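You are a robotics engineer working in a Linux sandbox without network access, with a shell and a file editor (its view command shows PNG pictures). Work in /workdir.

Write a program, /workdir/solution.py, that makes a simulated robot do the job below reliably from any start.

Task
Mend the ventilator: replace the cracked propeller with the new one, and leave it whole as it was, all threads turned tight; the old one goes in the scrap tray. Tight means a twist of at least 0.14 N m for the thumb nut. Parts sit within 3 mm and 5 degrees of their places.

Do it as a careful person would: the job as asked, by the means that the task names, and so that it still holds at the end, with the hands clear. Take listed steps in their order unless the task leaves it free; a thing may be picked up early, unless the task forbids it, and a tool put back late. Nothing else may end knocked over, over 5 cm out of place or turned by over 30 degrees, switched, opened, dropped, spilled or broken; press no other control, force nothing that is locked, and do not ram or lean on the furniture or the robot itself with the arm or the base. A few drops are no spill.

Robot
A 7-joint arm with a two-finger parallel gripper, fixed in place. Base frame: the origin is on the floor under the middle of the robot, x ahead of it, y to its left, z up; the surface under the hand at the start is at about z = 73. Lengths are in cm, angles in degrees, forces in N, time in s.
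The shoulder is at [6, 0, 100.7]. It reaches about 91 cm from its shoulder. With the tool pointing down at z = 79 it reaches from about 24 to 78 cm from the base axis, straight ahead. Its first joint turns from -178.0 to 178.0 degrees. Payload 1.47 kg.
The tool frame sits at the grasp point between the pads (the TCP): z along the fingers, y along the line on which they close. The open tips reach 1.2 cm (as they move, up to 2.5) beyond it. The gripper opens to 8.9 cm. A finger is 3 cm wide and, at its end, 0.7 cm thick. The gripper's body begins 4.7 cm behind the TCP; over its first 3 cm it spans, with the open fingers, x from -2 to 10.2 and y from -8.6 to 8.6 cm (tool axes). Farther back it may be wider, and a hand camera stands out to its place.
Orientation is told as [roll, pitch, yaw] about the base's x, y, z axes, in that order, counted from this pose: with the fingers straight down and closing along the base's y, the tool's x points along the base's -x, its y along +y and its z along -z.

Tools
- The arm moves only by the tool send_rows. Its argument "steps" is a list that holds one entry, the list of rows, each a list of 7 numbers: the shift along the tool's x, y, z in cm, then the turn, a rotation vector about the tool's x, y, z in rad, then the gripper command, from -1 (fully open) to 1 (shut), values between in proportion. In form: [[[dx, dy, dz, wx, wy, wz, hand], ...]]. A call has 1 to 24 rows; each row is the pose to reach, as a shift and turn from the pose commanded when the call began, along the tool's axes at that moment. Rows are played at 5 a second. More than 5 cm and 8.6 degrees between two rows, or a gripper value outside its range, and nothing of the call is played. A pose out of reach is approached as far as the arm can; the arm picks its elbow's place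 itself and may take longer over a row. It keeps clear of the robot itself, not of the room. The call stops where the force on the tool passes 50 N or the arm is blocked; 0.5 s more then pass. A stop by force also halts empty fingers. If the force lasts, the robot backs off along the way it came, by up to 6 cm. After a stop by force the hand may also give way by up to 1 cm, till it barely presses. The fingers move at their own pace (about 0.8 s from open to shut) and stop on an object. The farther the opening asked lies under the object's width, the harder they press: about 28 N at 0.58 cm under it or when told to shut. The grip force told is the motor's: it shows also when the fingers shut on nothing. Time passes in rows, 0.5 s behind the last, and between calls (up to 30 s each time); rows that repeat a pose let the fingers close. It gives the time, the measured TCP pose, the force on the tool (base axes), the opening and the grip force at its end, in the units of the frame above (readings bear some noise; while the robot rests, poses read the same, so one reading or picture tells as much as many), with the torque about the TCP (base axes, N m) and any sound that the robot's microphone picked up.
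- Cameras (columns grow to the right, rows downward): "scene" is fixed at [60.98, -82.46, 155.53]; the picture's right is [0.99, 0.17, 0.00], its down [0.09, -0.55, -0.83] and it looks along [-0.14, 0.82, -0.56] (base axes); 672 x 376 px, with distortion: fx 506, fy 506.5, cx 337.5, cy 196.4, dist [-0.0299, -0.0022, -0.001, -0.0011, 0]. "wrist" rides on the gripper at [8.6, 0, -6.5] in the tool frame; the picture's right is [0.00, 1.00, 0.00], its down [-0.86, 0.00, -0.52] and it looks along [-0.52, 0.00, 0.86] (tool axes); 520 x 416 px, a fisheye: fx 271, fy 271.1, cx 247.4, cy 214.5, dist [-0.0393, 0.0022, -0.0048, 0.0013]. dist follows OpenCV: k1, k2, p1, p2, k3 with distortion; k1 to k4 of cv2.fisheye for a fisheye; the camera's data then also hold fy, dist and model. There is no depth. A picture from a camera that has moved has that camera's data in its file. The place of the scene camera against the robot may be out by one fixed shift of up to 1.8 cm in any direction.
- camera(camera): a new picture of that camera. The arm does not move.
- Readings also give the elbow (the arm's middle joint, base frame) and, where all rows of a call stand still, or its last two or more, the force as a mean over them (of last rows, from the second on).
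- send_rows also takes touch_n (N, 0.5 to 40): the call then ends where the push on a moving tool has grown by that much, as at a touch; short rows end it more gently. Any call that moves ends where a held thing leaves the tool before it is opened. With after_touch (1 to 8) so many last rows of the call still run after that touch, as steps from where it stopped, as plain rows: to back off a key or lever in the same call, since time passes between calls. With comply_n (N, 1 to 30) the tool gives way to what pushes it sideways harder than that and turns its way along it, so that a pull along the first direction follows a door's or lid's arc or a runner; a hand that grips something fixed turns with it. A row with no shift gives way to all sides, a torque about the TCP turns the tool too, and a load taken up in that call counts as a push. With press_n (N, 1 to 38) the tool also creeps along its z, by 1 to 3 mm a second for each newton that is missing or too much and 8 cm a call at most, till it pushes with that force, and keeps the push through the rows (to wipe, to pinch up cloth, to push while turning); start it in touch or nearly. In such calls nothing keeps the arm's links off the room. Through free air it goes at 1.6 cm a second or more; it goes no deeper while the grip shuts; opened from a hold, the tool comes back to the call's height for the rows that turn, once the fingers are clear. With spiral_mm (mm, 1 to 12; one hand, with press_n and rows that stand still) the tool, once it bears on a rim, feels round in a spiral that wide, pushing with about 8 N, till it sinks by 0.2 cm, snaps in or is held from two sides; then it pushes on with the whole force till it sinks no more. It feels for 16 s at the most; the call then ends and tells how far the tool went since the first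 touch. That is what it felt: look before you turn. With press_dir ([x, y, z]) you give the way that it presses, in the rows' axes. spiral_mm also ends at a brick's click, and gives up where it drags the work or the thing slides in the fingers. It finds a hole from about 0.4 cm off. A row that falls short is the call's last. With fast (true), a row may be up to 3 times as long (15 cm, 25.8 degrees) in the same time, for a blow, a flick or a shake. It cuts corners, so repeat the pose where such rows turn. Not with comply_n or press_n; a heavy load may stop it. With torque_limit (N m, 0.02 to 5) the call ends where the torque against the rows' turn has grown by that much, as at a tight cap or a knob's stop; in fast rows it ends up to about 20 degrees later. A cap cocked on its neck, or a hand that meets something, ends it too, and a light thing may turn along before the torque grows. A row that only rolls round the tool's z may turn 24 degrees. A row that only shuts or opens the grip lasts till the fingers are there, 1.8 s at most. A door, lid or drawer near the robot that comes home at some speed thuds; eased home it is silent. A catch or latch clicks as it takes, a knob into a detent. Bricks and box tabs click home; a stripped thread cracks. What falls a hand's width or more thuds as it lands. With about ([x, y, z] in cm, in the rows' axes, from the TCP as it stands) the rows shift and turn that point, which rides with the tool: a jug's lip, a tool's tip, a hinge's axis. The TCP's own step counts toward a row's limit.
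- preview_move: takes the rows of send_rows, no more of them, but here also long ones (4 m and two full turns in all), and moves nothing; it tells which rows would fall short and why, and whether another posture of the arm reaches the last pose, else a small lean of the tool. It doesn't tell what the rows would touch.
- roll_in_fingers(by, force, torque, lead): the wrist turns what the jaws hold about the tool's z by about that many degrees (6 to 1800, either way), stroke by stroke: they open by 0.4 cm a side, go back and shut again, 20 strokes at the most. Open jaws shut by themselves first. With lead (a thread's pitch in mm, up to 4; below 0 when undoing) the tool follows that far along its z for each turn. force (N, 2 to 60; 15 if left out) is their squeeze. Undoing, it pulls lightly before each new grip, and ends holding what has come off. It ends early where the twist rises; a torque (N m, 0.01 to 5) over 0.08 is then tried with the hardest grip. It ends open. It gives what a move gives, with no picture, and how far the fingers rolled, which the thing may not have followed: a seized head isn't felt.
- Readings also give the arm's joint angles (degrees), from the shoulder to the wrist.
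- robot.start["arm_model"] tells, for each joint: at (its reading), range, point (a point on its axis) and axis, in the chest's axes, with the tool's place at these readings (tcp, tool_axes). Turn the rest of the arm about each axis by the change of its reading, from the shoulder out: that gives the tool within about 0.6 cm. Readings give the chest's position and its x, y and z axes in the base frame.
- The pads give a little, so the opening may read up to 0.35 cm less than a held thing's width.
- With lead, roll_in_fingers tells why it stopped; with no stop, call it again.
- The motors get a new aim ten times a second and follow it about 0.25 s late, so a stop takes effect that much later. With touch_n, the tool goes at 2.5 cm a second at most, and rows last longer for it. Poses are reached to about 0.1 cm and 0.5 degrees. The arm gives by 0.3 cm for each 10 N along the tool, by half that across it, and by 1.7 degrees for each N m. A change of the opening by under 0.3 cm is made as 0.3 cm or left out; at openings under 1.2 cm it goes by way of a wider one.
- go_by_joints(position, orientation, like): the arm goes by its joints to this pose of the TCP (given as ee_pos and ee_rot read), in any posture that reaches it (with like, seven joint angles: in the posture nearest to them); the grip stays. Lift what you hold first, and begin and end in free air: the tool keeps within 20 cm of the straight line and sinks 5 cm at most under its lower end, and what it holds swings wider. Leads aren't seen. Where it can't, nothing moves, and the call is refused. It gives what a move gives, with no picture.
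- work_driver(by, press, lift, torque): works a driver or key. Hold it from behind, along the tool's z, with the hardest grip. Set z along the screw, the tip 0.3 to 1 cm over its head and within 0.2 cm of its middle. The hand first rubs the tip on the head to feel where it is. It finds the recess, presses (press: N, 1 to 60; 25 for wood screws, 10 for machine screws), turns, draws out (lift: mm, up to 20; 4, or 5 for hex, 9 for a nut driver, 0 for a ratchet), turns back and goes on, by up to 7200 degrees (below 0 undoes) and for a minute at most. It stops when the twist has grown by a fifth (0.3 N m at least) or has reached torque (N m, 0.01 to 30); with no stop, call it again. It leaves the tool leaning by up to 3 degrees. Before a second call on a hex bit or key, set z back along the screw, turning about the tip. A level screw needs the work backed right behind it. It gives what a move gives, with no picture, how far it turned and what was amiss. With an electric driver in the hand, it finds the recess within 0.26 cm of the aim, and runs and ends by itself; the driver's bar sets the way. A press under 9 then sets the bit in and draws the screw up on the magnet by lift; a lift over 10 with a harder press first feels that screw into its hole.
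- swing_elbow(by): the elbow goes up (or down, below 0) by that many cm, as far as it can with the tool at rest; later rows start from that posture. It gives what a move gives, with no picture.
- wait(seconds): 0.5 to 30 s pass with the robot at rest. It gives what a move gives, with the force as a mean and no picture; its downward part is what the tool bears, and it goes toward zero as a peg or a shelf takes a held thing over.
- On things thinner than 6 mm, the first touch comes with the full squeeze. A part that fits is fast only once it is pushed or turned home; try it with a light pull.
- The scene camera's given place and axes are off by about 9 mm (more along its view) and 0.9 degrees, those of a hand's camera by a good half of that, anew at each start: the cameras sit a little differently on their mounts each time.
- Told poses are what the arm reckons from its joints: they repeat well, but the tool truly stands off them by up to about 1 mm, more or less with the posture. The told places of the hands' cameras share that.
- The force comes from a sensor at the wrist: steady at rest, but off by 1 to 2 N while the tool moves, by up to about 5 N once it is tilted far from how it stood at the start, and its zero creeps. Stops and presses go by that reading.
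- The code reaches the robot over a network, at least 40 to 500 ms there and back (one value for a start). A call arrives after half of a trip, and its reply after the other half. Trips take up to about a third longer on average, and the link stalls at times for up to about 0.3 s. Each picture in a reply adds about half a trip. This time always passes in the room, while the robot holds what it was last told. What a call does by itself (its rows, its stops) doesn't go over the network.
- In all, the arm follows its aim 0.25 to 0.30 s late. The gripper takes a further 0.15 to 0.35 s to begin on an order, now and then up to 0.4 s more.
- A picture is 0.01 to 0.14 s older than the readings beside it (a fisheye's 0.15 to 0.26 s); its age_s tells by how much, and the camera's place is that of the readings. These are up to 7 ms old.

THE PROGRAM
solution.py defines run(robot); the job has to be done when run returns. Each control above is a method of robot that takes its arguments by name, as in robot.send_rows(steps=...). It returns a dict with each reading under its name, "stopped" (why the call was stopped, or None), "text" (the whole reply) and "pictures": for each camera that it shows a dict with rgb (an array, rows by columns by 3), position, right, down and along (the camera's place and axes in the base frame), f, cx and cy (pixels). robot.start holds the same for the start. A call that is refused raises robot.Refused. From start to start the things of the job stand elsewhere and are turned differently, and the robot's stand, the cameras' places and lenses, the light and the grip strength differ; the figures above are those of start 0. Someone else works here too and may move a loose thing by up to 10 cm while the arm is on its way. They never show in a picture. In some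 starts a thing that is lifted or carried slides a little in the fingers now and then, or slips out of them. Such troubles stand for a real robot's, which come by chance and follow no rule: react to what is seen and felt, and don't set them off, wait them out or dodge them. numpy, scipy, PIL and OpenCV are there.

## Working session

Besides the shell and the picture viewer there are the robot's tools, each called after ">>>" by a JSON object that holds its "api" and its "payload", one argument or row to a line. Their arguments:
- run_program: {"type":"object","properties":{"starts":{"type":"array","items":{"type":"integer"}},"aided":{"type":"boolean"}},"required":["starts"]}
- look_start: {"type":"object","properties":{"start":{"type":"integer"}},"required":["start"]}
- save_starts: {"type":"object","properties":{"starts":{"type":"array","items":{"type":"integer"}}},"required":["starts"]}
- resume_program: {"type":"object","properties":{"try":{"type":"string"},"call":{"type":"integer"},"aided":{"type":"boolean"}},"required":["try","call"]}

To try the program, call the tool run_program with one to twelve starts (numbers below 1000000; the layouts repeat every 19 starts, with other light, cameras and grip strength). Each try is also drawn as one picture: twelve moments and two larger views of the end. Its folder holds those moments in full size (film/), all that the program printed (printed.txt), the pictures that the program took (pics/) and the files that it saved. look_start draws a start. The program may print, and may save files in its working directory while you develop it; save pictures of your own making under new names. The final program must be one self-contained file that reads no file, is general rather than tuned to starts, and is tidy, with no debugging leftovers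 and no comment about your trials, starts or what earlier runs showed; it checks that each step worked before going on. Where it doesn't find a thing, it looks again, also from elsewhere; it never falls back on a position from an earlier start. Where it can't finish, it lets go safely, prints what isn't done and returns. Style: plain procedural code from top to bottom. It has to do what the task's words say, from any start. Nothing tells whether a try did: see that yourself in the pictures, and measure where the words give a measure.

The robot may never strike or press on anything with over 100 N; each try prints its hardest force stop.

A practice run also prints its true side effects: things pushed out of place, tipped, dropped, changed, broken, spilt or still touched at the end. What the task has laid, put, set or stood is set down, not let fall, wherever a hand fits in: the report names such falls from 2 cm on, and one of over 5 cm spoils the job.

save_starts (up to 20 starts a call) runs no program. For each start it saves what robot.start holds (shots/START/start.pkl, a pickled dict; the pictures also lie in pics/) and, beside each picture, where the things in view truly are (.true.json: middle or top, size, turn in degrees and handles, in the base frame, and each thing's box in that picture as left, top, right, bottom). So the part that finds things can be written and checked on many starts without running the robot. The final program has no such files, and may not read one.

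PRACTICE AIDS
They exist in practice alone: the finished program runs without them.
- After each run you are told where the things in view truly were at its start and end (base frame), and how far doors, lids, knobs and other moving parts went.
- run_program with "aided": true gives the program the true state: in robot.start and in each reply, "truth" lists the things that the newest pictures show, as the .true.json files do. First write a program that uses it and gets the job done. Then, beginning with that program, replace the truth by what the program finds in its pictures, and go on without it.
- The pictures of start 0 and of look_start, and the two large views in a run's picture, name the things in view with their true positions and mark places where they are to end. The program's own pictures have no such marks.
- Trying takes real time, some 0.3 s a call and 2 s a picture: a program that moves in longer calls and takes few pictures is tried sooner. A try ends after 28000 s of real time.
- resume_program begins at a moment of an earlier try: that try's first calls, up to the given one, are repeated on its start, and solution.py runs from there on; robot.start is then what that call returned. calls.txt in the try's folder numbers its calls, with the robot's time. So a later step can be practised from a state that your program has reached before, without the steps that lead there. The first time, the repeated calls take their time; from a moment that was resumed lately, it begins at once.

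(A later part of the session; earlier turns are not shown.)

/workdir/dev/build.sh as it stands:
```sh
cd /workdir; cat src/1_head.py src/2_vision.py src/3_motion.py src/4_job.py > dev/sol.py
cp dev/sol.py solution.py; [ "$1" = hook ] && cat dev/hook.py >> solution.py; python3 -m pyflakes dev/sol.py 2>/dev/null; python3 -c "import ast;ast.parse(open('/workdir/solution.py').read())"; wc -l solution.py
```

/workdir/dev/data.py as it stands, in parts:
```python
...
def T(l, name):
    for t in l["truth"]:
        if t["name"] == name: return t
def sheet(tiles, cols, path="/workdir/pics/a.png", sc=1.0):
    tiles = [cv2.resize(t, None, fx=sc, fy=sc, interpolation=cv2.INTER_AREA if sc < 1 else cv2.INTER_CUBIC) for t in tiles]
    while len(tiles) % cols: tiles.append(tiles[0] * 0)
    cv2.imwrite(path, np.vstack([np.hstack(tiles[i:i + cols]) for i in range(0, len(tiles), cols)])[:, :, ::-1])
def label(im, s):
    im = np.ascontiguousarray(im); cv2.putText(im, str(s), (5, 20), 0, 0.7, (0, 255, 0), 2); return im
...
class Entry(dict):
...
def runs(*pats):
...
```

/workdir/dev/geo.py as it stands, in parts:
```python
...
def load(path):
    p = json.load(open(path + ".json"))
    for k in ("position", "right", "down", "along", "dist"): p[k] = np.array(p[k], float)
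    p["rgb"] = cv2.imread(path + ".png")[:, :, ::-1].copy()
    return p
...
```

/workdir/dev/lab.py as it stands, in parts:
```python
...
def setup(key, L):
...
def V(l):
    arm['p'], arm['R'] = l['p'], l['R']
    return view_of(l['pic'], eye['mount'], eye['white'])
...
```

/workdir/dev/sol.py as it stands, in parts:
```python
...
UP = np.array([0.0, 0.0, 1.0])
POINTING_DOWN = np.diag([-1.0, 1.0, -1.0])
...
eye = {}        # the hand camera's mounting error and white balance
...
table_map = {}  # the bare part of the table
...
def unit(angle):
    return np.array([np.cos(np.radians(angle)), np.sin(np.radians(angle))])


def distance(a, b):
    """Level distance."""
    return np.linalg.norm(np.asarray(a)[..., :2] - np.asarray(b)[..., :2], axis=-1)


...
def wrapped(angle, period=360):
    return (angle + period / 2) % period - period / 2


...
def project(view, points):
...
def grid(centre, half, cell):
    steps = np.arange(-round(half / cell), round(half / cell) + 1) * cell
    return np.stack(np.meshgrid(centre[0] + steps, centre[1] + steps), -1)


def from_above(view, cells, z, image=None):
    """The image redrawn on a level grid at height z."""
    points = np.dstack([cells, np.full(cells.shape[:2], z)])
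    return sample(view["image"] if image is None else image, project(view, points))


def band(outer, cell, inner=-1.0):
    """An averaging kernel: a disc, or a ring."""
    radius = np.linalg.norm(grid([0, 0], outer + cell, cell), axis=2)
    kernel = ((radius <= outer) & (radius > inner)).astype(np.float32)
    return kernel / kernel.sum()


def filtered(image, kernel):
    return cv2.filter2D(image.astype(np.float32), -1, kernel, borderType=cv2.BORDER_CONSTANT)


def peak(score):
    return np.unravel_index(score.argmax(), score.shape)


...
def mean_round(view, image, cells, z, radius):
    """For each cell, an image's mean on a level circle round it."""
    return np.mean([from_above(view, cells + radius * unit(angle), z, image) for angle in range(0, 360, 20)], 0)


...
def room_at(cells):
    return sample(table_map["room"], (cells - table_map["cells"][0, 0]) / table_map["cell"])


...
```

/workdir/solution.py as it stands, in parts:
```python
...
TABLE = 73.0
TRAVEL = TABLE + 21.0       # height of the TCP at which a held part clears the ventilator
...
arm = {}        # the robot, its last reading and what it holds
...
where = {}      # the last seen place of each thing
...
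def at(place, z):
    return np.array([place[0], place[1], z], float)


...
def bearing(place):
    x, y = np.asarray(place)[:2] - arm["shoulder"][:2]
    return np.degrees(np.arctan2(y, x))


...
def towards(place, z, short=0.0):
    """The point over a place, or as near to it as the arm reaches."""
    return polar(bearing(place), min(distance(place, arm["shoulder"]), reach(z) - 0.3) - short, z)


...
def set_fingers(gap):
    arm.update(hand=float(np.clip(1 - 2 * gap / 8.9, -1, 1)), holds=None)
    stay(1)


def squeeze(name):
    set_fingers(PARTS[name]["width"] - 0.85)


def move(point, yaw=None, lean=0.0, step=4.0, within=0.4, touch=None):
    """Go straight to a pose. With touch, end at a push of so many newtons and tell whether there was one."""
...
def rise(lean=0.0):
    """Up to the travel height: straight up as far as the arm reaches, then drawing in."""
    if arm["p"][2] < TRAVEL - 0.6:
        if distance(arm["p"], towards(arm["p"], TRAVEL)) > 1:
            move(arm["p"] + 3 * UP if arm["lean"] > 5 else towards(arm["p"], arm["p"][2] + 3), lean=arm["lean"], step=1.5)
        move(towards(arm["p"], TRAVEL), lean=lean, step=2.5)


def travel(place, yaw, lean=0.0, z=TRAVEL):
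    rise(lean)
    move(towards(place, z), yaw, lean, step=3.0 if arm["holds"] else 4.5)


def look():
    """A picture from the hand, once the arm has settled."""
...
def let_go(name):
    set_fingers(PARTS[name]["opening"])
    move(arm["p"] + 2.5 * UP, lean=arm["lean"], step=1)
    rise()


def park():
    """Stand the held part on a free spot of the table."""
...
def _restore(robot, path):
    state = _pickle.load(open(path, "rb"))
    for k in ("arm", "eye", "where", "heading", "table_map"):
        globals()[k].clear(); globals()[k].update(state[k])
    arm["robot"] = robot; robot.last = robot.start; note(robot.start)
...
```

View /workdir/runs/025_start57/film.png

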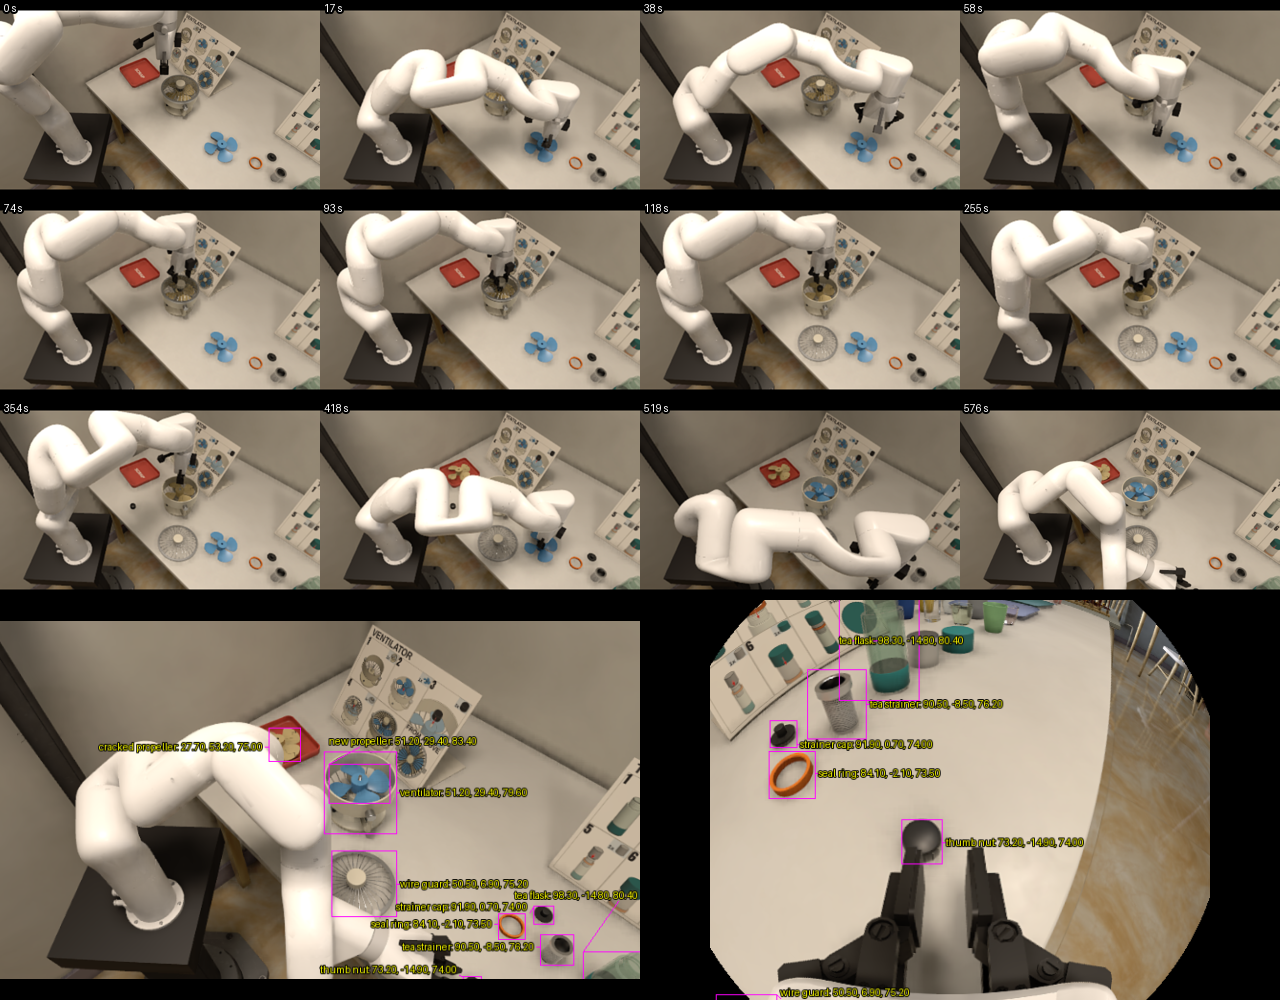

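```bash
cd /workdir; cat > dev/y2.py <<'E'
import sys; sys.path.insert(0,'/workdir/dev')
from lab import *
import glob
def entries(d):
    L=[Entry(l,dir=d) for l in pickle.load(open(d+'/log.pkl','rb'))]
    files=sorted(glob.glob(d+'/pics/*_wrist.png'),key=lambda f:int(f.split('/')[-1].split('_')[0]))[-len(L):]
    for l,f in zip(L,files):
        l['file']=f[:-4]; l['p']=np.array(l['pos'],float); l['R']=Rotation.from_euler('xyz',l['rot'],degrees=True).as_matrix()@POINTING_DOWN
    return L
def crop(l,v,c,size=200,cm=3.2):
    px=project(v,np.array(c,float)); r=int(cm*v['f']/np.linalg.norm(v['position']-c))
    im=cv2.getRectSubPix(l['pic']['rgb'],(2*r,2*r),tuple(map(float,px)))
    return cv2.resize(im,(size,size),interpolation=cv2.INTER_CUBIC)
if __name__=='__main__':
    d='/workdir/runs/'+sys.argv[1]; st=pickle.load(open('/workdir/dev/state.pkl','rb')); eye.update(st['eye'])
    tiles=[]
    for l in entries(d):
        t=T(l,'thumb nut')
        if t: tiles.append(label(crop(l,V(l),t['centre']),f"{l['n']} {t['tilt']}"))
    sheet(tiles,7)
E
python3 dev/y2.py 025_start57; ls runs/025_start57/pics | wc -l
```

```text
36
```

View /workdir/pics/a.png

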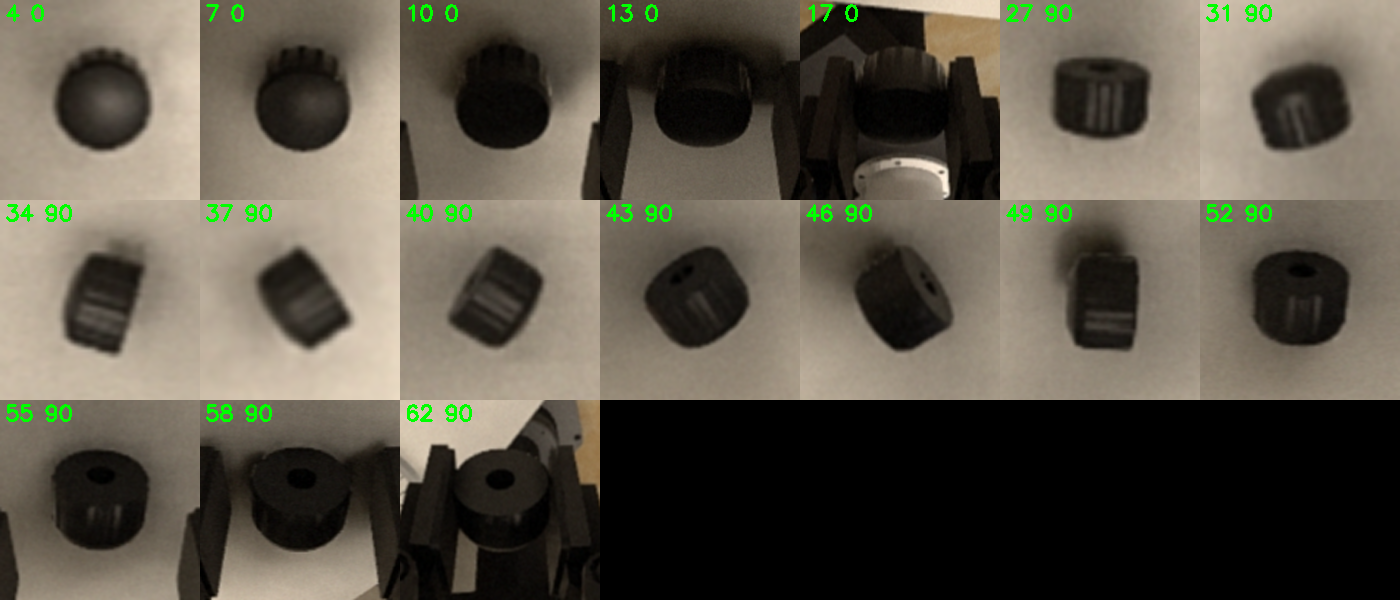

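```bash
cd /workdir; cat > dev/drv1.py <<'E'

def _nut():
    look()
    return [t for t in arm["robot"].truth if t["name"] == "thumb nut"][0]
def _test(robot):
    import glob, os
    tcp = np.array(robot.start["ee_pos"])
    best = min(glob.glob("/workdir/runs/024_start*/state_put_nut_on.pkl"), key=lambda f: np.linalg.norm(_pickle.load(open(f, "rb"))["arm"]["p"] - tcp))
    print(best); _restore(robot, best); _pickle.dump(dict(eye=eye, where=where, table_map=table_map), open("state.pkl", "wb"))
    set_fingers(4.8)
    for k in range(5):
        travel(where["nut"], bearing(where["nut"]) - 180)
        t = _nut(); print(k, t)
        place = where["nut"] = at(t["centre"], TABLE + 2.1)
        if k:
            for turn, dz, off in ((-40, 0, (5, 3)), (-130, 10, (-6, 4)), (-240, 0, (0, 0)), (-215, -11, (0, 0)), (-100, -11, (0, 0))):
                move(towards(place + at(off, 0), TRAVEL + dz), bearing(place) + turn); look()
        if k == 4: break
        yaw = bearing(place) - 180
        for h in (7, 2.8):
            move(at(place, TABLE + 2.95 + h), yaw, within=0.1); look()
        move(at(place, TABLE + 2.95), yaw, step=0.5, touch=3); look()
        squeeze("nut")
        arm.update(holds="nut", held_heading=0, held_lean=65)
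        try:
            rise(); look()
            park()
        except Slipped:
            print("slipped"); let_go("nut")
        print("spot", where["nut"])
E
sh dev/build.sh hook; cat dev/drv1.py >> solution.py; grep '^# put_nut_on' runs/024_start*/trace.txt
```

```text
1055 solution.py
runs/024_start56/trace.txt:# put_nut_on after call 166
runs/024_start57/trace.txt:# put_nut_on after call 168
runs/024_start58/trace.txt:# put_nut_on after call 192
runs/024_start59/trace.txt:# put_nut_on after call 165
runs/024_start60/trace.txt:# put_nut_on after call 166
runs/024_start61/trace.txt:# put_nut_on after call 177
```

>>> {"api": "resume_program", "payload": {
  "try": "024_start59",
  "call": 165,
  "aided": true
}}

```text
start 59: the program ran to its end; ended at 621 s after 156 calls; force stops 0; side effects: none; picture: runs/026_start59/film.png
truly, at the start (base frame, cm): ventilator middle [43.2, 28.9, 79.6], turned -49.0 degrees; new propeller middle [68.7, 15.2, 74.6], turned -94.0 degrees; thumb nut middle [43.2, 28.9, 86.1], turned -49.0 degrees; wire guard middle [43.2, 28.9, 87.5], turned -49.0 degrees; cracked propeller middle [43.2, 28.9, 83.4], turned -49.0 degrees; scrap top [20.0, 43.8, 73.4], turned -52.0 degrees
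truly, at the end (base frame, cm): ventilator middle [43.1, 28.8, 79.6], turned -49.0 degrees; new propeller middle [43.1, 28.9, 83.4], turned -144.0 degrees; thumb nut middle [56.8, 9.0, 74.0], turned -151.0 degrees; wire guard middle [64.3, -4.9, 75.2], turned -63.0 degrees; cracked propeller middle [19.8, 43.8, 75.0], turned 43.0 degrees; scrap top [20.0, 43.8, 73.4], turned -52.0 degrees; seal ring middle [84.1, -2.1, 73.5], turned -135.0 degrees; strainer cap middle [91.9, 0.7, 74.0], turned -135.0 degrees; tea strainer middle [90.5, -8.5, 76.2], turned -135.0 degrees
/workdir/runs/024_start59/state_put_nut_on.pkl
0 {'name': 'thumb nut', 'centre': [46.0, 5.3, 74.0], 'size': [3.0, 3.0, 2.1], 'yaw': -48.0, 'tilt': 0, 'foot_top_z': [73.0, 75.1]}
spot [57.98425472  8.960263   75.1       ]
1 {'name': 'thumb nut', 'centre': [56.5, 9.3, 74.0], 'size': [3.0, 3.0, 2.1], 'yaw': -132.0, 'tilt': 180, 'foot_top_z': [73.0, 75.1]}
spot [57.98425472  8.960263   75.1       ]
2 {'name': 'thumb nut', 'centre': [58.9, 9.4, 74.5], 'size': [3.0, 3.0, 2.1], 'yaw': -83.0, 'tilt': 90, 'foot_top_z': [72.4, 76.6]}
spot [57.98425472  8.960263   75.1       ]
3 {'name': 'thumb nut', 'centre': [58.9, 9.2, 74.0], 'size': [3.0, 3.0, 2.1], 'yaw': -47.0, 'tilt': 0, 'foot_top_z': [73.0, 75.1]}
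spot [57.98425472  8.960263   75.1       ]
4 {'name': 'thumb nut', 'centre': [56.8, 9.0, 74.0], 'size': [3.0, 3.0, 2.1], 'yaw': -151.0, 'tilt': 180, 'foot_top_z': [73.0, 75.1]}
```

>>> {"api": "resume_program", "payload": {
  "try": "024_start56",
  "call": 166,
  "aided": true
}}

```text
start 56: the program ran to its end; ended at 671 s after 159 calls; force stops 0; side effects: none; picture: runs/027_start56/film.png
truly, at the start (base frame, cm): ventilator middle [54.2, 47.9, 79.6], turned -33.0 degrees; new propeller middle [69.1, 24.6, 74.6], turned 38.0 degrees; thumb nut middle [54.2, 47.9, 86.1], turned -33.0 degrees; wire guard middle [54.2, 47.9, 87.5], turned -33.0 degrees; cracked propeller middle [54.2, 47.9, 83.4], turned -33.0 degrees; scrap top [28.3, 58.9, 73.4], turned -64.0 degrees; scrap tray middle [28.3, 58.9, 74.2], turned -64.0 degrees
truly, at the end (base frame, cm): ventilator middle [54.2, 47.9, 79.6], turned -33.0 degrees; new propeller middle [54.1, 47.9, 83.4], turned 53.0 degrees; thumb nut middle [55.3, 24.8, 74.0], turned -24.0 degrees; wire guard middle [73.3, 5.4, 75.2], turned -43.0 degrees; cracked propeller middle [28.2, 59.1, 75.0], turned 42.0 degrees; scrap top [28.3, 58.9, 73.4], turned -64.0 degrees; seal ring middle [91.2, 12.0, 73.5], turned -135.0 degrees; scrap tray middle [28.3, 58.9, 74.2], turned -64.0 degrees
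/workdir/runs/024_start56/state_put_nut_on.pkl
0 {'name': 'thumb nut', 'centre': [47.2, 25.4, 74.0], 'size': [3.0, 3.0, 2.1], 'yaw': -16.0, 'tilt': 0, 'foot_top_z': [73.0, 75.1]}
spot [54.80133602 24.14757632 75.1       ]
1 {'name': 'thumb nut', 'centre': [55.9, 24.0, 74.5], 'size': [3.0, 3.0, 2.1], 'yaw': -72.0, 'tilt': 88, 'foot_top_z': [72.6, 76.4]}
spot [54.80133602 24.14757632 75.1       ]
2 {'name': 'thumb nut', 'centre': [55.5, 24.4, 74.0], 'size': [3.0, 3.0, 2.1], 'yaw': -80.0, 'tilt': 180, 'foot_top_z': [73.0, 75.1]}
spot [54.80133602 24.14757632 75.1       ]
3 {'name': 'thumb nut', 'centre': [55.9, 24.0, 74.5], 'size': [3.0, 3.0, 2.1], 'yaw': -67.0, 'tilt': 90, 'foot_top_z': [72.4, 76.6]}
spot [54.80133602 24.14757632 75.1       ]
4 {'name': 'thumb nut', 'centre': [55.3, 24.8, 74.0], 'size': [3.0, 3.0, 2.1], 'yaw': -24.0, 'tilt': 0, 'foot_top_z': [73.0, 75.1]}
```

```bash
cd /workdir; cat > dev/y3.py <<'E'
from y2 import *
def cases():
    out=[]
    for r in ('025_start57','026_start59','027_start56'):
        st=pickle.load(open('/workdir/runs/024_'+r[4:]+'/state_put_nut_on.pkl','rb'))
        for l in entries('/workdir/runs/'+r):
            t=T(l,'thumb nut')
            if t and t['centre'][2]<76: out.append((r,st,l,t))
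    return out
if __name__=='__main__':
    tiles=[]
    for r,st,l,t in cases():
        if r.startswith('025') or t['tilt']<5: continue
        eye.update(st['eye']); tiles.append(label(crop(l,V(l),t['centre'],150),f"{l['n']} {t['tilt']}"))
    sheet(tiles,9)
E
cd dev; python3 y3.py
```

```text
(no output)
```

View /workdir/pics/a.png

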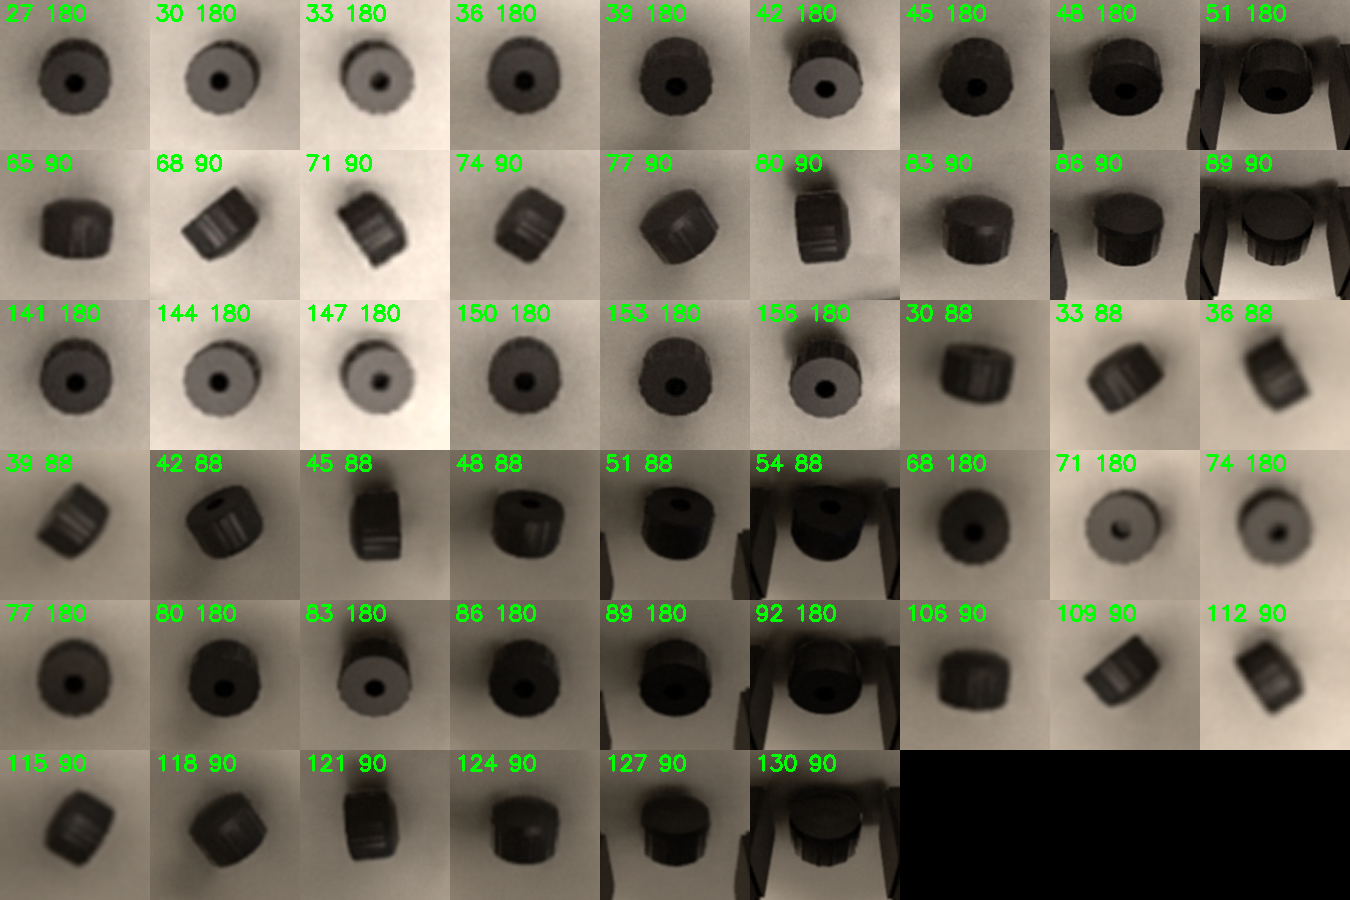

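```bash
cd /workdir/dev; cat > y4.py <<'E'
from y3 import *
import time
NUT_PROFILE = [(0.7, 1.03), (1.2, 0.8), (1.47, 0.5), (1.45, -1.05)]
def nut_pose(view, guess, S1=1.5, S2=8, EPS=0.05, HOLE=-1.7, dbg=None):
    cell, level = 0.05, TABLE + 1.3
    def edges(image):
        return cv2.GaussianBlur(image, (0, 0), S1) - cv2.GaussianBlur(image, (0, 0), S2)
    def outline(circles, turn, middle):
        points = [(*radius * unit(angle), height) for radius, height in circles for angle in range(0, 360, 15)]
        rays = middle + turn.apply(points) - view["position"]
        flat = view["position"] + rays * (level - view["position"][2]) / rays[:, 2:]
        return cv2.convexHull(np.round((flat - middle)[:, :2] / cell + 56).astype(np.int32))
    seen = edges(np.log(from_above(view, grid(guess, 4, cell), level).mean(2) + EPS))
    fits = []
    for tilt, way in [(0, 0), (180, 0)] + [(90, way) for way in range(0, 360, 10)]:
        turn = Rotation.from_euler("ZY", [way, tilt], degrees=True)
        middle = at(guess, TABLE + (1.48 if tilt == 90 else 1.05))
        drawing = cv2.fillConvexPoly(np.zeros((113, 113), np.float32), outline(NUT_PROFILE, turn, middle), -1)
        if turn.apply(UP) @ (view["position"] - middle) < 0:
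            cv2.fillConvexPoly(drawing, outline([(0.42, -1.05)], turn, middle), HOLE)
        score = cv2.matchTemplate(seen, edges(drawing), cv2.TM_CCOEFF_NORMED)
        fits.append((score.max(), tilt, way, at(grid(guess, 1.2, cell)[peak(score)], guess[2])))
    if dbg is not None: dbg.extend(fits)
    return max(fits, key=lambda fit: fit[0])
def rough(view, guess, half):
    cells = grid(guess, half + 1, 0.2); light = view["image"].mean(2)
    inside, outside = (mean_round(view, light, cells, TABLE + 1.3, r) for r in (0.8, 2.3))
    score = (1 - inside / (outside + 0.05)) * (room_at(cells) > 0)
    return at(cells[peak(score)], guess[2]), score.max()
def report(tag, l, v, t, **kw):
    c = np.array(t['centre']); g, s = rough(v, at(c, TABLE + 2.1) + [2, -3, 0], 10); f = []
    t0=time.time(); sc, tilt, way, p = nut_pose(v, g, dbg=f, **kw); t0=time.time()-t0
    other = max(x[0] for x in f if x[1] != tilt)
    return dict(tag=tag, n=l['n'], h=l['p'][2] - TABLE, true=t['tilt'], yaw=t['yaw'], rough=distance(g, c), rs=s, sc=sc, other=other, tilt=tilt, way=way, err=distance(p, c), d=p[:2]-c[:2], dt=t0)
def show(r): print(r['tag'], r['n'], f"h{r['h']:.0f} true {r['true']} {r['yaw']} rough {r['rough']:.2f} {r['rs']:.2f} -> {r['tilt']} {r['way']} sc {r['sc']:.2f}/{r['other']:.2f} err {r['err']:.2f} {r['dt']:.2f}s", '' if abs(r['tilt'] - r['true']) < 10 else 'WRONG')
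if __name__=='__main__':
    for r, st, l, t in cases():
        eye.update(st['eye']); table_map.update(st['table_map'])
        show(report(r[:3], l, V(l), t))
E
python3 y4.py
```

```text
025 4 h21 true 0 -30.0 rough 0.57 0.73 -> 0 0 sc 0.86/0.73 err 0.11 0.07s 
025 7 h10 true 0 -30.0 rough 9.00 0.90 -> 90 150 sc 0.53/0.43 err 10.14 0.07s WRONG
025 10 h6 true 0 -30.0 rough 14.99 1.00 -> 90 70 sc 0.45/0.26 err 15.94 0.07s WRONG
025 13 h3 true 0 -30.0 rough 14.69 1.00 -> 90 70 sc 0.47/0.33 err 14.45 0.07s WRONG
025 27 h21 true 90 -108.0 rough 0.40 0.80 -> 90 160 sc 0.85/0.65 err 0.05 0.07s 
025 31 h21 true 90 -108.0 rough 0.45 0.79 -> 90 340 sc 0.83/0.64 err 0.43 0.07s 
025 34 h21 true 90 -108.0 rough 17.83 0.83 -> 90 30 sc 0.55/0.49 err 18.61 0.07s 
025 37 h31 true 90 -108.0 rough 0.45 0.78 -> 90 160 sc 0.82/0.51 err 0.07 0.07s 
025 40 h21 true 90 -108.0 rough 0.40 0.76 -> 90 170 sc 0.77/0.55 err 0.07 0.07s 
025 43 h10 true 90 -108.0 rough 15.48 1.00 -> 90 320 sc 0.41/0.20 err 16.10 0.07s 
025 46 h10 true 90 -108.0 rough 14.58 1.00 -> 90 40 sc 0.38/0.18 err 15.28 0.07s 
025 49 h10 true 90 -108.0 rough 0.57 0.83 -> 90 160 sc 0.74/0.41 err 0.15 0.07s 
025 52 h10 true 90 -108.0 rough 15.93 0.85 -> 90 0 sc 0.42/0.21 err 17.04 0.07s 
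025 55 h6 true 90 -108.0 rough 19.10 1.00 -> 90 50 sc 0.28/0.22 err 19.36 0.07s 
025 58 h3 true 90 -108.0 rough 19.10 1.00 -> 90 20 sc 0.27/0.21 err 19.96 0.07s 
026 4 h21 true 0 -48.0 rough 0.57 0.74 -> 0 0 sc 0.83/0.73 err 0.05 0.06s 
026 7 h10 true 0 -48.0 rough 13.10 1.00 -> 90 10 sc 0.38/0.18 err 13.71 0.06s WRONG
026 10 h6 true 0 -48.0 rough 13.26 1.00 -> 90 20 sc 0.42/0.24 err 14.51 0.06s WRONG
026 13 h3 true 0 -48.0 rough 16.22 1.00 -> 90 40 sc 0.29/0.17 err 17.46 0.07s WRONG
026 27 h21 true 180 -132.0 rough 0.57 0.77 -> 180 0 sc 0.84/0.67 err 0.07 0.07s 
026 30 h21 true 180 -132.0 rough 17.68 0.82 -> 90 210 sc 0.58/0.42 err 18.14 0.06s WRONG
026 33 h31 true 180 -132.0 rough 0.63 0.65 -> 180 0 sc 0.77/0.59 err 0.00 0.06s 
026 36 h21 true 180 -132.0 rough 16.54 1.00 -> 90 320 sc 0.38/0.21 err 17.29 0.06s WRONG
026 39 h10 true 180 -132.0 rough 17.20 1.00 -> 90 350 sc 0.46/0.25 err 18.31 0.07s WRONG
026 42 h10 true 180 -132.0 rough 11.81 0.82 -> 90 330 sc 0.59/0.33 err 11.92 0.07s WRONG
026 45 h10 true 180 -132.0 rough 0.57 0.85 -> 180 0 sc 0.84/0.80 err 0.11 0.07s 
026 48 h6 true 180 -132.0 rough 11.60 0.93 -> 90 140 sc 0.37/0.28 err 10.90 0.07s WRONG
026 51 h3 true 180 -132.0 rough 16.43 1.00 -> 90 40 sc 0.27/0.15 err 17.64 0.06s WRONG
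026 65 h21 true 90 -83.0 rough 0.63 0.77 -> 90 190 sc 0.81/0.63 err 0.34 0.06s 
026 68 h21 true 90 -83.0 rough 17.55 0.83 -> 90 210 sc 0.56/0.43 err 18.18 0.06s 
026 71 h31 true 90 -83.0 rough 0.45 0.78 -> 90 10 sc 0.79/0.47 err 0.05 0.06s 
026 74 h21 true 90 -83.0 rough 16.64 1.00 -> 90 310 sc 0.37/0.20 err 16.88 0.07s 
026 77 h10 true 90 -83.0 rough 17.20 1.00 -> 90 350 sc 0.45/0.25 err 17.47 0.06s 
026 80 h10 true 90 -83.0 rough 0.20 0.83 -> 90 10 sc 0.75/0.41 err 0.11 0.07s 
026 83 h10 true 90 -83.0 rough 1.22 0.79 -> 90 180 sc 0.74/0.73 err 0.36 0.06s 
026 86 h6 true 90 -83.0 rough 13.12 1.00 -> 90 20 sc 0.41/0.23 err 13.56 0.06s 
026 89 h3 true 90 -83.0 rough 16.33 1.00 -> 90 50 sc 0.29/0.15 err 17.56 0.06s 
026 103 h21 true 0 -47.0 rough 0.45 0.74 -> 0 0 sc 0.82/0.72 err 0.10 0.07s 
026 106 h21 true 0 -47.0 rough 17.54 0.83 -> 90 210 sc 0.56/0.44 err 18.17 0.06s WRONG
026 109 h31 true 0 -47.0 rough 0.45 0.70 -> 0 0 sc 0.84/0.71 err 0.10 0.06s 
026 112 h21 true 0 -47.0 rough 16.64 1.00 -> 90 310 sc 0.37/0.20 err 16.88 0.06s WRONG
026 115 h10 true 0 -47.0 rough 17.09 1.00 -> 90 350 sc 0.45/0.26 err 17.12 0.07s WRONG
026 118 h10 true 0 -47.0 rough 10.78 0.81 -> 90 150 sc 0.56/0.29 err 11.79 0.06s WRONG
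026 121 h10 true 0 -47.0 rough 7.72 0.77 -> 90 120 sc 0.44/0.29 err 7.82 0.06s WRONG
026 124 h6 true 0 -47.0 rough 13.12 1.00 -> 90 20 sc 0.41/0.23 err 13.38 0.07s WRONG
026 127 h3 true 0 -47.0 rough 16.54 1.00 -> 90 40 sc 0.28/0.14 err 17.74 0.06s WRONG
026 141 h21 true 180 -151.0 rough 0.57 0.76 -> 180 0 sc 0.85/0.68 err 0.07 0.06s 
026 144 h21 true 180 -151.0 rough 17.82 0.81 -> 90 210 sc 0.58/0.43 err 18.21 0.06s WRONG
026 147 h31 true 180 -151.0 rough 0.60 0.64 -> 180 0 sc 0.77/0.59 err 0.05 0.07s 
026 150 h21 true 180 -151.0 rough 16.33 1.00 -> 90 310 sc 0.39/0.21 err 16.89 0.06s WRONG
026 153 h10 true 180 -151.0 rough 17.20 1.00 -> 90 350 sc 0.46/0.26 err 18.31 0.06s WRONG
026 156 h10 true 180 -151.0 rough 17.09 0.82 -> 0 0 sc 0.48/0.44 err 15.66 0.06s WRONG
027 4 h21 true 0 -16.0 rough 0.57 0.76 -> 0 0 sc 0.80/0.74 err 0.10 0.06s 
027 8 h10 true 0 -16.0 rough 14.67 1.00 -> 90 30 sc 0.37/0.19 err 15.05 0.06s WRONG
027 13 h6 true 0 -16.0 rough 13.93 1.00 -> 90 40 sc 0.40/0.19 err 14.79 0.06s WRONG
027 16 h3 true 0 -16.0 rough 13.60 1.00 -> 90 40 sc 0.41/0.23 err 14.01 0.06s WRONG
027 30 h21 true 88 -72.0 rough 0.20 0.78 -> 90 190 sc 0.77/0.62 err 0.05 0.06s 
027 33 h21 true 88 -72.0 rough 0.40 0.79 -> 90 200 sc 0.83/0.54 err 0.10 0.06s 
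027 36 h31 true 88 -72.0 rough 0.45 0.77 -> 90 200 sc 0.76/0.44 err 0.05 0.06s 
027 39 h21 true 88 -72.0 rough 18.70 1.00 -> 90 330 sc 0.36/0.18 err 18.68 0.07s 
027 42 h10 true 88 -72.0 rough 12.16 0.84 -> 90 120 sc 0.48/0.37 err 12.84 0.06s 
027 45 h10 true 88 -72.0 rough 16.16 0.95 -> 0 0 sc 0.33/0.31 err 15.59 0.06s WRONG
027 48 h10 true 88 -72.0 rough 14.67 1.00 -> 90 20 sc 0.36/0.18 err 15.26 0.06s 
027 51 h6 true 88 -72.0 rough 13.52 1.00 -> 90 20 sc 0.37/0.17 err 14.17 0.06s 
027 54 h3 true 88 -72.0 rough 13.17 1.00 -> 90 20 sc 0.37/0.17 err 13.60 0.06s 
027 68 h21 true 180 -80.0 rough 0.60 0.84 -> 180 0 sc 0.85/0.76 err 0.05 0.06s 
027 71 h21 true 180 -80.0 rough 0.63 0.62 -> 180 0 sc 0.81/0.66 err 0.05 0.06s 
027 74 h31 true 180 -80.0 rough 0.63 0.67 -> 180 0 sc 0.77/0.64 err 0.05 0.06s 
027 77 h21 true 180 -80.0 rough 18.70 1.00 -> 90 330 sc 0.39/0.20 err 18.81 0.06s WRONG
027 80 h10 true 180 -80.0 rough 0.28 0.84 -> 180 0 sc 0.89/0.83 err 0.05 0.06s 
027 83 h10 true 180 -80.0 rough 16.29 0.94 -> 0 0 sc 0.34/0.31 err 15.77 0.06s WRONG
027 86 h10 true 180 -80.0 rough 14.67 1.00 -> 90 30 sc 0.36/0.18 err 15.19 0.07s WRONG
027 89 h6 true 180 -80.0 rough 13.69 1.00 -> 90 30 sc 0.36/0.18 err 14.09 0.06s WRONG
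027 92 h3 true 180 -80.0 rough 13.33 1.00 -> 90 20 sc 0.34/0.18 err 13.38 0.07s WRONG
027 106 h21 true 90 -67.0 rough 0.28 0.82 -> 90 200 sc 0.80/0.60 err 0.36 0.06s 
027 109 h21 true 90 -67.0 rough 0.45 0.78 -> 90 20 sc 0.79/0.50 err 0.00 0.06s 
027 112 h31 true 90 -67.0 rough 0.57 0.79 -> 90 20 sc 0.74/0.42 err 0.07 0.06s 
027 115 h21 true 90 -67.0 rough 18.70 1.00 -> 90 330 sc 0.36/0.17 err 18.68 0.06s 
027 118 h10 true 90 -67.0 rough 12.16 0.85 -> 90 120 sc 0.50/0.35 err 12.91 0.06s 
027 121 h10 true 90 -67.0 rough 16.01 0.94 -> 0 0 sc 0.36/0.31 err 15.42 0.06s WRONG
027 124 h10 true 90 -67.0 rough 14.76 1.00 -> 90 30 sc 0.36/0.17 err 15.25 0.07s 
027 127 h6 true 90 -67.0 rough 13.52 1.00 -> 90 20 sc 0.37/0.17 err 14.14 0.06s 
027 130 h3 true 90 -67.0 rough 13.17 1.00 -> 90 20 sc 0.37/0.17 err 13.51 0.06s 
027 144 h21 true 0 -24.0 rough 0.45 0.76 -> 0 0 sc 0.79/0.73 err 0.07 0.06s 
027 147 h21 true 0 -24.0 rough 0.57 0.71 -> 0 0 sc 0.84/0.71 err 0.11 0.06s 
027 150 h31 true 0 -24.0 rough 0.63 0.70 -> 0 0 sc 0.77/0.72 err 0.11 0.06s 
027 153 h21 true 0 -24.0 rough 18.70 1.00 -> 90 330 sc 0.38/0.19 err 19.05 0.06s WRONG
027 156 h10 true 0 -24.0 rough 12.31 0.85 -> 90 120 sc 0.48/0.35 err 13.08 0.06s WRONG
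027 159 h10 true 0 -24.0 rough 15.56 0.93 -> 0 0 sc 0.49/0.40 err 14.26 0.06s 
```

```bash
cd /workdir/dev; cat > y5.py <<'E'
from y4 import *
def rough(view, guess, half):
    cell = 0.2
    cells = grid(guess, half + 3, cell)
    light = from_above(view, cells, TABLE + 1.3).mean(2)
    around = cv2.erode(light, (band(2.7, cell, 2.3) > 0).astype(np.uint8))
    score = (around - filtered(light, band(1.2, cell))) / (around + 0.05) * (room_at(cells) > 0) * (distance(cells, guess) <= half)
    return at(cells[peak(score)], guess[2]), score.max()
def report(tag, l, v, t, **kw):
    c = np.array(t['centre']); h = l['p'][2] - TABLE
    guess = at(c, TABLE + 2.1) + ([2, -3, 0] if h > 15 else [0.2, -0.2, 0])
    g, s = rough(v, guess, 22 if h > 15 else 11 if h > 4 else 2); f = []
    if s < 0.15: g = guess
    t0=time.time(); sc, tilt, way, p = nut_pose(v, g, dbg=f, **kw); t0=time.time()-t0
    other = max(x[0] for x in f if x[1] != tilt)
    return dict(tag=tag, n=l['n'], h=h, true=t['tilt'], yaw=t['yaw'], rough=distance(g, c), rs=s, sc=sc, other=other, tilt=tilt, way=way, err=distance(p, c), d=p[:2]-c[:2], dt=t0)
def everything():
    for r, st, l, t in cases():
        eye.update(st['eye']); table_map.update(st['table_map'])
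        yield r[:3], l, V(l), t
    for k, L in runs('016', '017', '023', '024').items():
        setup(k, L); table_map.update(cells=grid([50, 20], 80, 0.4), cell=0.4, room=np.ones((401, 401), np.float32))
        for l in L:
            t = l['truth'] and T(l, 'thumb nut')
            if t and t['centre'][2] < 75 and 'put_nut_on' in l['tag'] and distance(l['p'], t['centre']) < 3: yield k, l, V(l), t
if __name__=='__main__':
    R=[report(*x) for x in everything()]
    pickle.dump(R, open('/tmp/R.pkl','wb'))
    for lo, hi in ((15, 40), (8, 15), (4, 8), (0, 4)):
        S=[r for r in R if lo < r['h'] <= hi]
        print('height', lo, hi, len(S), 'score min/med', np.round(np.percentile([r['sc'] for r in S],[0,5,50]),2), 'rs', np.round(np.percentile([r['rs'] for r in S],[0,5,50]),2), 'err', np.round(np.percentile([r['err'] for r in S],[50,95,100]),2))
        for r in S:
            if lo > 4 and (abs(r['tilt']-r['true'])>10 or r['sc']-r['other']<0.03) or r['err']>0.3: show(r)
E
python3 y5.py
```

```text
height 15 40 83 score min/med [0.72 0.74 0.82] rs [0.47 0.52 0.61] err [0.07 0.16 0.43]
025 31 h21 true 90 -108.0 rough 0.45 0.67 -> 90 340 sc 0.83/0.65 err 0.43 0.07s 
026 65 h21 true 90 -83.0 rough 0.28 0.66 -> 90 190 sc 0.83/0.62 err 0.34 0.07s 
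027 106 h21 true 90 -67.0 rough 0.45 0.68 -> 90 200 sc 0.80/0.60 err 0.36 0.08s 
height 8 15 71 score min/med [0.69 0.74 0.82] rs [0.36 0.5  0.65] err [0.07 0.33 0.43]
026 77 h10 true 90 -83.0 rough 0.28 0.60 -> 90 190 sc 0.84/0.70 err 0.38 0.07s 
026 83 h10 true 90 -83.0 rough 0.63 0.60 -> 90 190 sc 0.77/0.75 err 0.40 0.07s 
027 86 h10 true 180 -80.0 rough 0.45 0.73 -> 0 0 sc 0.85/0.85 err 0.27 0.07s WRONG
027 118 h10 true 90 -67.0 rough 0.45 0.61 -> 90 200 sc 0.82/0.68 err 0.43 0.07s 
027 124 h10 true 90 -67.0 rough 0.28 0.63 -> 90 200 sc 0.78/0.76 err 0.43 0.07s 
height 4 8 51 score min/med [0.69 0.71 0.77] rs [0.4  0.45 0.59] err [0.1  0.19 0.89]
025 10 h6 true 0 -30.0 rough 0.45 0.68 -> 90 60 sc 0.73/0.72 err 0.89 0.07s WRONG
027 89 h6 true 180 -80.0 rough 0.28 0.77 -> 0 0 sc 0.84/0.78 err 0.34 0.07s WRONG
height 0 4 51 score min/med [0.48 0.57 0.65] rs [0. 0. 0.] err [0.11 0.59 1.02]
025 13 h3 true 0 -30.0 rough 0.60 0.16 -> 90 230 sc 0.58/0.57 err 0.64 0.06s WRONG
026 89 h3 true 90 -83.0 rough 0.28 0.00 -> 90 10 sc 0.48/0.34 err 0.55 0.07s 
027 130 h3 true 90 -67.0 rough 0.28 0.00 -> 90 20 sc 0.55/0.40 err 0.43 0.08s 
017_start38 181 h3 true 0 -3.0 rough 0.28 -0.00 -> 90 10 sc 0.58/0.52 err 0.73 0.07s WRONG
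024_start60 180 h3 true 0 -165.0 rough 0.28 -0.00 -> 90 110 sc 0.57/0.56 err 1.02 0.08s WRONG
```

```bash
cd /workdir/dev; cat > y6.py <<'E'
from y5 import *
def match(view, guess, tilt, way, P, S1=1.5, S2=8):
    cell, level = 0.05, TABLE + 1.3
    turn = Rotation.from_euler("ZY", [way, tilt], degrees=True)
    middle = at(guess, TABLE + (1.48 if tilt == 90 else 1.05))
    def edges(image):
        return cv2.GaussianBlur(image, (0, 0), S1) - cv2.GaussianBlur(image, (0, 0), S2)
    def outline(circles):
        points = [(*radius * unit(angle), height) for radius, height in circles for angle in range(0, 360, 15)]
        rays = middle + turn.apply(points) - view["position"]
        flat = view["position"] + rays * (level - view["position"][2]) / rays[:, 2:]
        return cv2.convexHull(np.round(16*((flat - middle)[:, :2] / cell + 56)).astype(np.int32))
    key=(S1,S2,tuple(guess))
    if view.get('key')!=key: view['key']=key; view['seen'] = edges(np.log(from_above(view, grid(guess, 4, cell), level).mean(2) + 0.05))
    drawing = cv2.fillConvexPoly(np.zeros((113, 113), np.float32), outline([(P[0], P[1]), (P[2], P[3]), (P[4], P[5]), (P[6], P[7])]), -1, shift=4)
    if turn.apply(UP) @ (view["position"] - middle) < 0:
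        cv2.fillConvexPoly(drawing, outline([(P[8], P[7])]), P[9], shift=4)
    score = cv2.matchTemplate(view['seen'], edges(drawing), cv2.TM_CCOEFF_NORMED)
    return score.max(), at(grid(guess, 1.2, cell)[peak(score)], guess[2])
def truth_pose(tag, l, t):
    if t['tilt'] < 10: return 0, 0
    if t['tilt'] > 170: return 180, 0
    return 90, {'025': 162, '026': 7}.get(tag, 198 if l['n'] < 60 else 23)
if __name__=='__main__':
    D=[(tag,l,v,t) for tag,l,v,t in everything() if l['p'][2]-TABLE>8 and len(tag)==3]
    print(len(D))
    def f(P): return np.mean([match(v, at(t['centre'],75.1), *truth_pose(tag,l,t), P)[0] for tag,l,v,t in D])
    P=np.array([0.7,1.03,1.2,0.8,1.47,0.5,1.45,-1.05,0.42,-1.7]); best=f(P); print(best)
    for step in (0.1,0.1,0.05,0.05,0.03):
        for i in range(10):
            for s in (1,-1):
                while True:
                    Q=P.copy(); Q[i]+=s*step; q=f(Q)
                    if q>best+1e-4: P,best=Q,q
                    else: break
        print(np.round(P,2).tolist(),best)
E
python3 y6.py
```

```text
69
0.8198721
[0.0, 0.93, 0.9, 0.8, 1.37, 0.6, 1.45, -1.05, 0.42, -2.1] 0.86189055
[0.0, 0.93, 0.8, 0.8, 1.37, 0.6, 1.45, -1.05, 0.32, -2.4] 0.86549234
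[0.0, 0.93, 0.8, 0.8, 1.37, 0.6, 1.4, -1.05, 0.37, -2.35] 0.87351066
[0.0, 0.93, 0.85, 0.8, 1.42, 0.55, 1.4, -1.05, 0.37, -2.35] 0.87485534
[0.0, 0.93, 0.91, 0.8, 1.42, 0.55, 1.37, -1.05, 0.37, -2.35] 0.8756745
```

```bash
cd /workdir/dev; cat > y7.py <<'E'
from y6 import *
P=[0.0,0.97,0.9,0.8,1.43,0.55,1.39,-1.05,0.37,-2.3]
POSES=[(0,0),(180,0)]+[(90,w) for w in range(0,360,10)]
out={}
for tag,l,v,t in everything():
    c = np.array(t['centre']); h = l['p'][2] - TABLE; tp=truth_pose(tag,l,t)
    guess = at(c, TABLE + 2.1) + ([2, -3, 0] if h > 15 else [0.2, -0.2, 0])
    g, s = rough(v, guess, 22 if h > 15 else 11 if h > 4 else 2)
    if s < 0.2: g = guess
    if h>15:
        F=[(*match(v,g,*p,P),p) for p in POSES]; b=max(F,key=lambda x:x[0])
        good=lambda p: p[0]==tp[0] and abs(wrapped(p[1]-tp[1]))<45
        m=max(x[0] for x in F if good(x[2]))-max(x[0] for x in F if not good(x[2]))
        if tp[0]==90 or m<0.05: print(tag,l['n'],tp,b[2],f'{b[0]:.2f} margin {m:.3f} err {distance(b[1],c):.2f}')
    else: b=match(v,g,*tp,P); m=0
    out.setdefault((tp[0],20 if h>15 else 10 if h>8 else 6 if h>4 else 3),[]).append((b[0],m,distance(b[1],c)))
for k in sorted(out):
    a=np.array(out[k]); print(k,len(a),'score',np.round(np.percentile(a[:,0],[0,50]),2),'margin',np.round(np.percentile(a[:,1],[0,50]),2),'err',np.round(np.percentile(a[:,2],[50,100]),2))
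E
python3 y7.py
```

```text
025 27 (90, 162) (90, 340) 0.88 margin -0.039 err 0.34
025 31 (90, 162) (90, 160) 0.89 margin 0.054 err 0.05
025 34 (90, 162) (90, 160) 0.88 margin 0.069 err 0.07
025 37 (90, 162) (90, 160) 0.91 margin 0.075 err 0.11
025 40 (90, 162) (90, 340) 0.86 margin -0.040 err 0.32
026 65 (90, 7) (90, 10) 0.91 margin 0.059 err 0.07
026 68 (90, 7) (90, 10) 0.89 margin 0.065 err 0.14
026 71 (90, 7) (90, 10) 0.89 margin 0.083 err 0.07
026 74 (90, 7) (90, 10) 0.91 margin 0.068 err 0.11
027 30 (90, 198) (90, 20) 0.85 margin -0.033 err 0.35
027 33 (90, 198) (90, 200) 0.91 margin 0.061 err 0.11
027 36 (90, 198) (90, 200) 0.86 margin 0.050 err 0.11
027 39 (90, 198) (90, 20) 0.81 margin -0.009 err 0.30
027 106 (90, 23) (90, 20) 0.90 margin 0.041 err 0.00
027 109 (90, 23) (90, 20) 0.89 margin 0.077 err 0.05
027 112 (90, 23) (90, 20) 0.84 margin 0.041 err 0.05
027 115 (90, 23) (90, 20) 0.88 margin 0.028 err 0.00
(0, 3) 45 score [0.51 0.62] margin [0. 0.] err [0.11 0.27]
(0, 6) 45 score [0.68 0.77] margin [0. 0.] err [0.1  0.18]
(0, 10) 50 score [0.79 0.84] margin [0. 0.] err [0.07 0.18]
(0, 20) 54 score [0.81 0.88] margin [0.12 0.19] err [0.09 0.21]
(90, 3) 4 score [0.47 0.55] margin [0. 0.] err [0.3  0.55]
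(90, 6) 4 score [0.73 0.79] margin [0. 0.] err [0.13 0.16]
(90, 10) 13 score [0.71 0.86] margin [0. 0.] err [0.11 0.18]
(90, 20) 17 score [0.81 0.89] margin [-0.04  0.05] err [0.11 0.35]
(180, 3) 2 score [0.59 0.62] margin [0. 0.] err [0.09 0.1 ]
(180, 6) 2 score [0.78 0.81] margin [0. 0.] err [0.08 0.1 ]
(180, 10) 8 score [0.79 0.9 ] margin [0. 0.] err [0.07 0.11]
(180, 20) 12 score [0.82 0.89] margin [0.17 0.25] err [0.05 0.11]
```

```bash
cd /workdir/dev; sed -i 's/    if turn.apply(UP) @ (view\["position"\] - middle) < 0:/    if tilt == 180:/' y6.py; python3 y7.py
```

```text
025 27 (90, 162) (90, 340) 0.88 margin -0.005 err 0.34
025 31 (90, 162) (90, 160) 0.89 margin 0.001 err 0.05
025 34 (90, 162) (90, 160) 0.89 margin 0.077 err 0.07
025 37 (90, 162) (90, 160) 0.91 margin 0.074 err 0.11
025 40 (90, 162) (90, 160) 0.87 margin 0.011 err 0.07
026 65 (90, 7) (90, 10) 0.91 margin 0.007 err 0.07
026 68 (90, 7) (90, 10) 0.90 margin 0.070 err 0.11
026 71 (90, 7) (90, 10) 0.89 margin 0.079 err 0.07
026 74 (90, 7) (90, 10) 0.91 margin 0.031 err 0.11
027 30 (90, 198) (90, 200) 0.87 margin 0.017 err 0.14
027 33 (90, 198) (90, 200) 0.91 margin 0.064 err 0.11
027 36 (90, 198) (90, 200) 0.86 margin 0.056 err 0.11
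027 39 (90, 198) (90, 200) 0.84 margin 0.039 err 0.11
027 106 (90, 23) (90, 200) 0.90 margin -0.005 err 0.43
027 109 (90, 23) (90, 20) 0.90 margin 0.089 err 0.00
027 112 (90, 23) (90, 20) 0.84 margin 0.038 err 0.05
027 115 (90, 23) (90, 20) 0.88 margin 0.001 err 0.00
(0, 3) 45 score [0.51 0.62] margin [0. 0.] err [0.11 0.27]
(0, 6) 45 score [0.68 0.77] margin [0. 0.] err [0.1  0.18]
(0, 10) 50 score [0.79 0.84] margin [0. 0.] err [0.07 0.18]
(0, 20) 54 score [0.81 0.88] margin [0.12 0.19] err [0.09 0.21]
(90, 3) 4 score [0.47 0.51] margin [0. 0.] err [0.33 0.55]
(90, 6) 4 score [0.73 0.77] margin [0. 0.] err [0.13 0.16]
(90, 10) 13 score [0.77 0.85] margin [0. 0.] err [0.14 0.18]
(90, 20) 17 score [0.84 0.89] margin [-0.    0.04] err [0.11 0.43]
(180, 3) 2 score [0.59 0.62] margin [0. 0.] err [0.09 0.1 ]
(180, 6) 2 score [0.78 0.81] margin [0. 0.] err [0.08 0.1 ]
(180, 10) 8 score [0.79 0.9 ] margin [0. 0.] err [0.07 0.11]
(180, 20) 12 score [0.82 0.89] margin [0.17 0.25] err [0.05 0.11]
```

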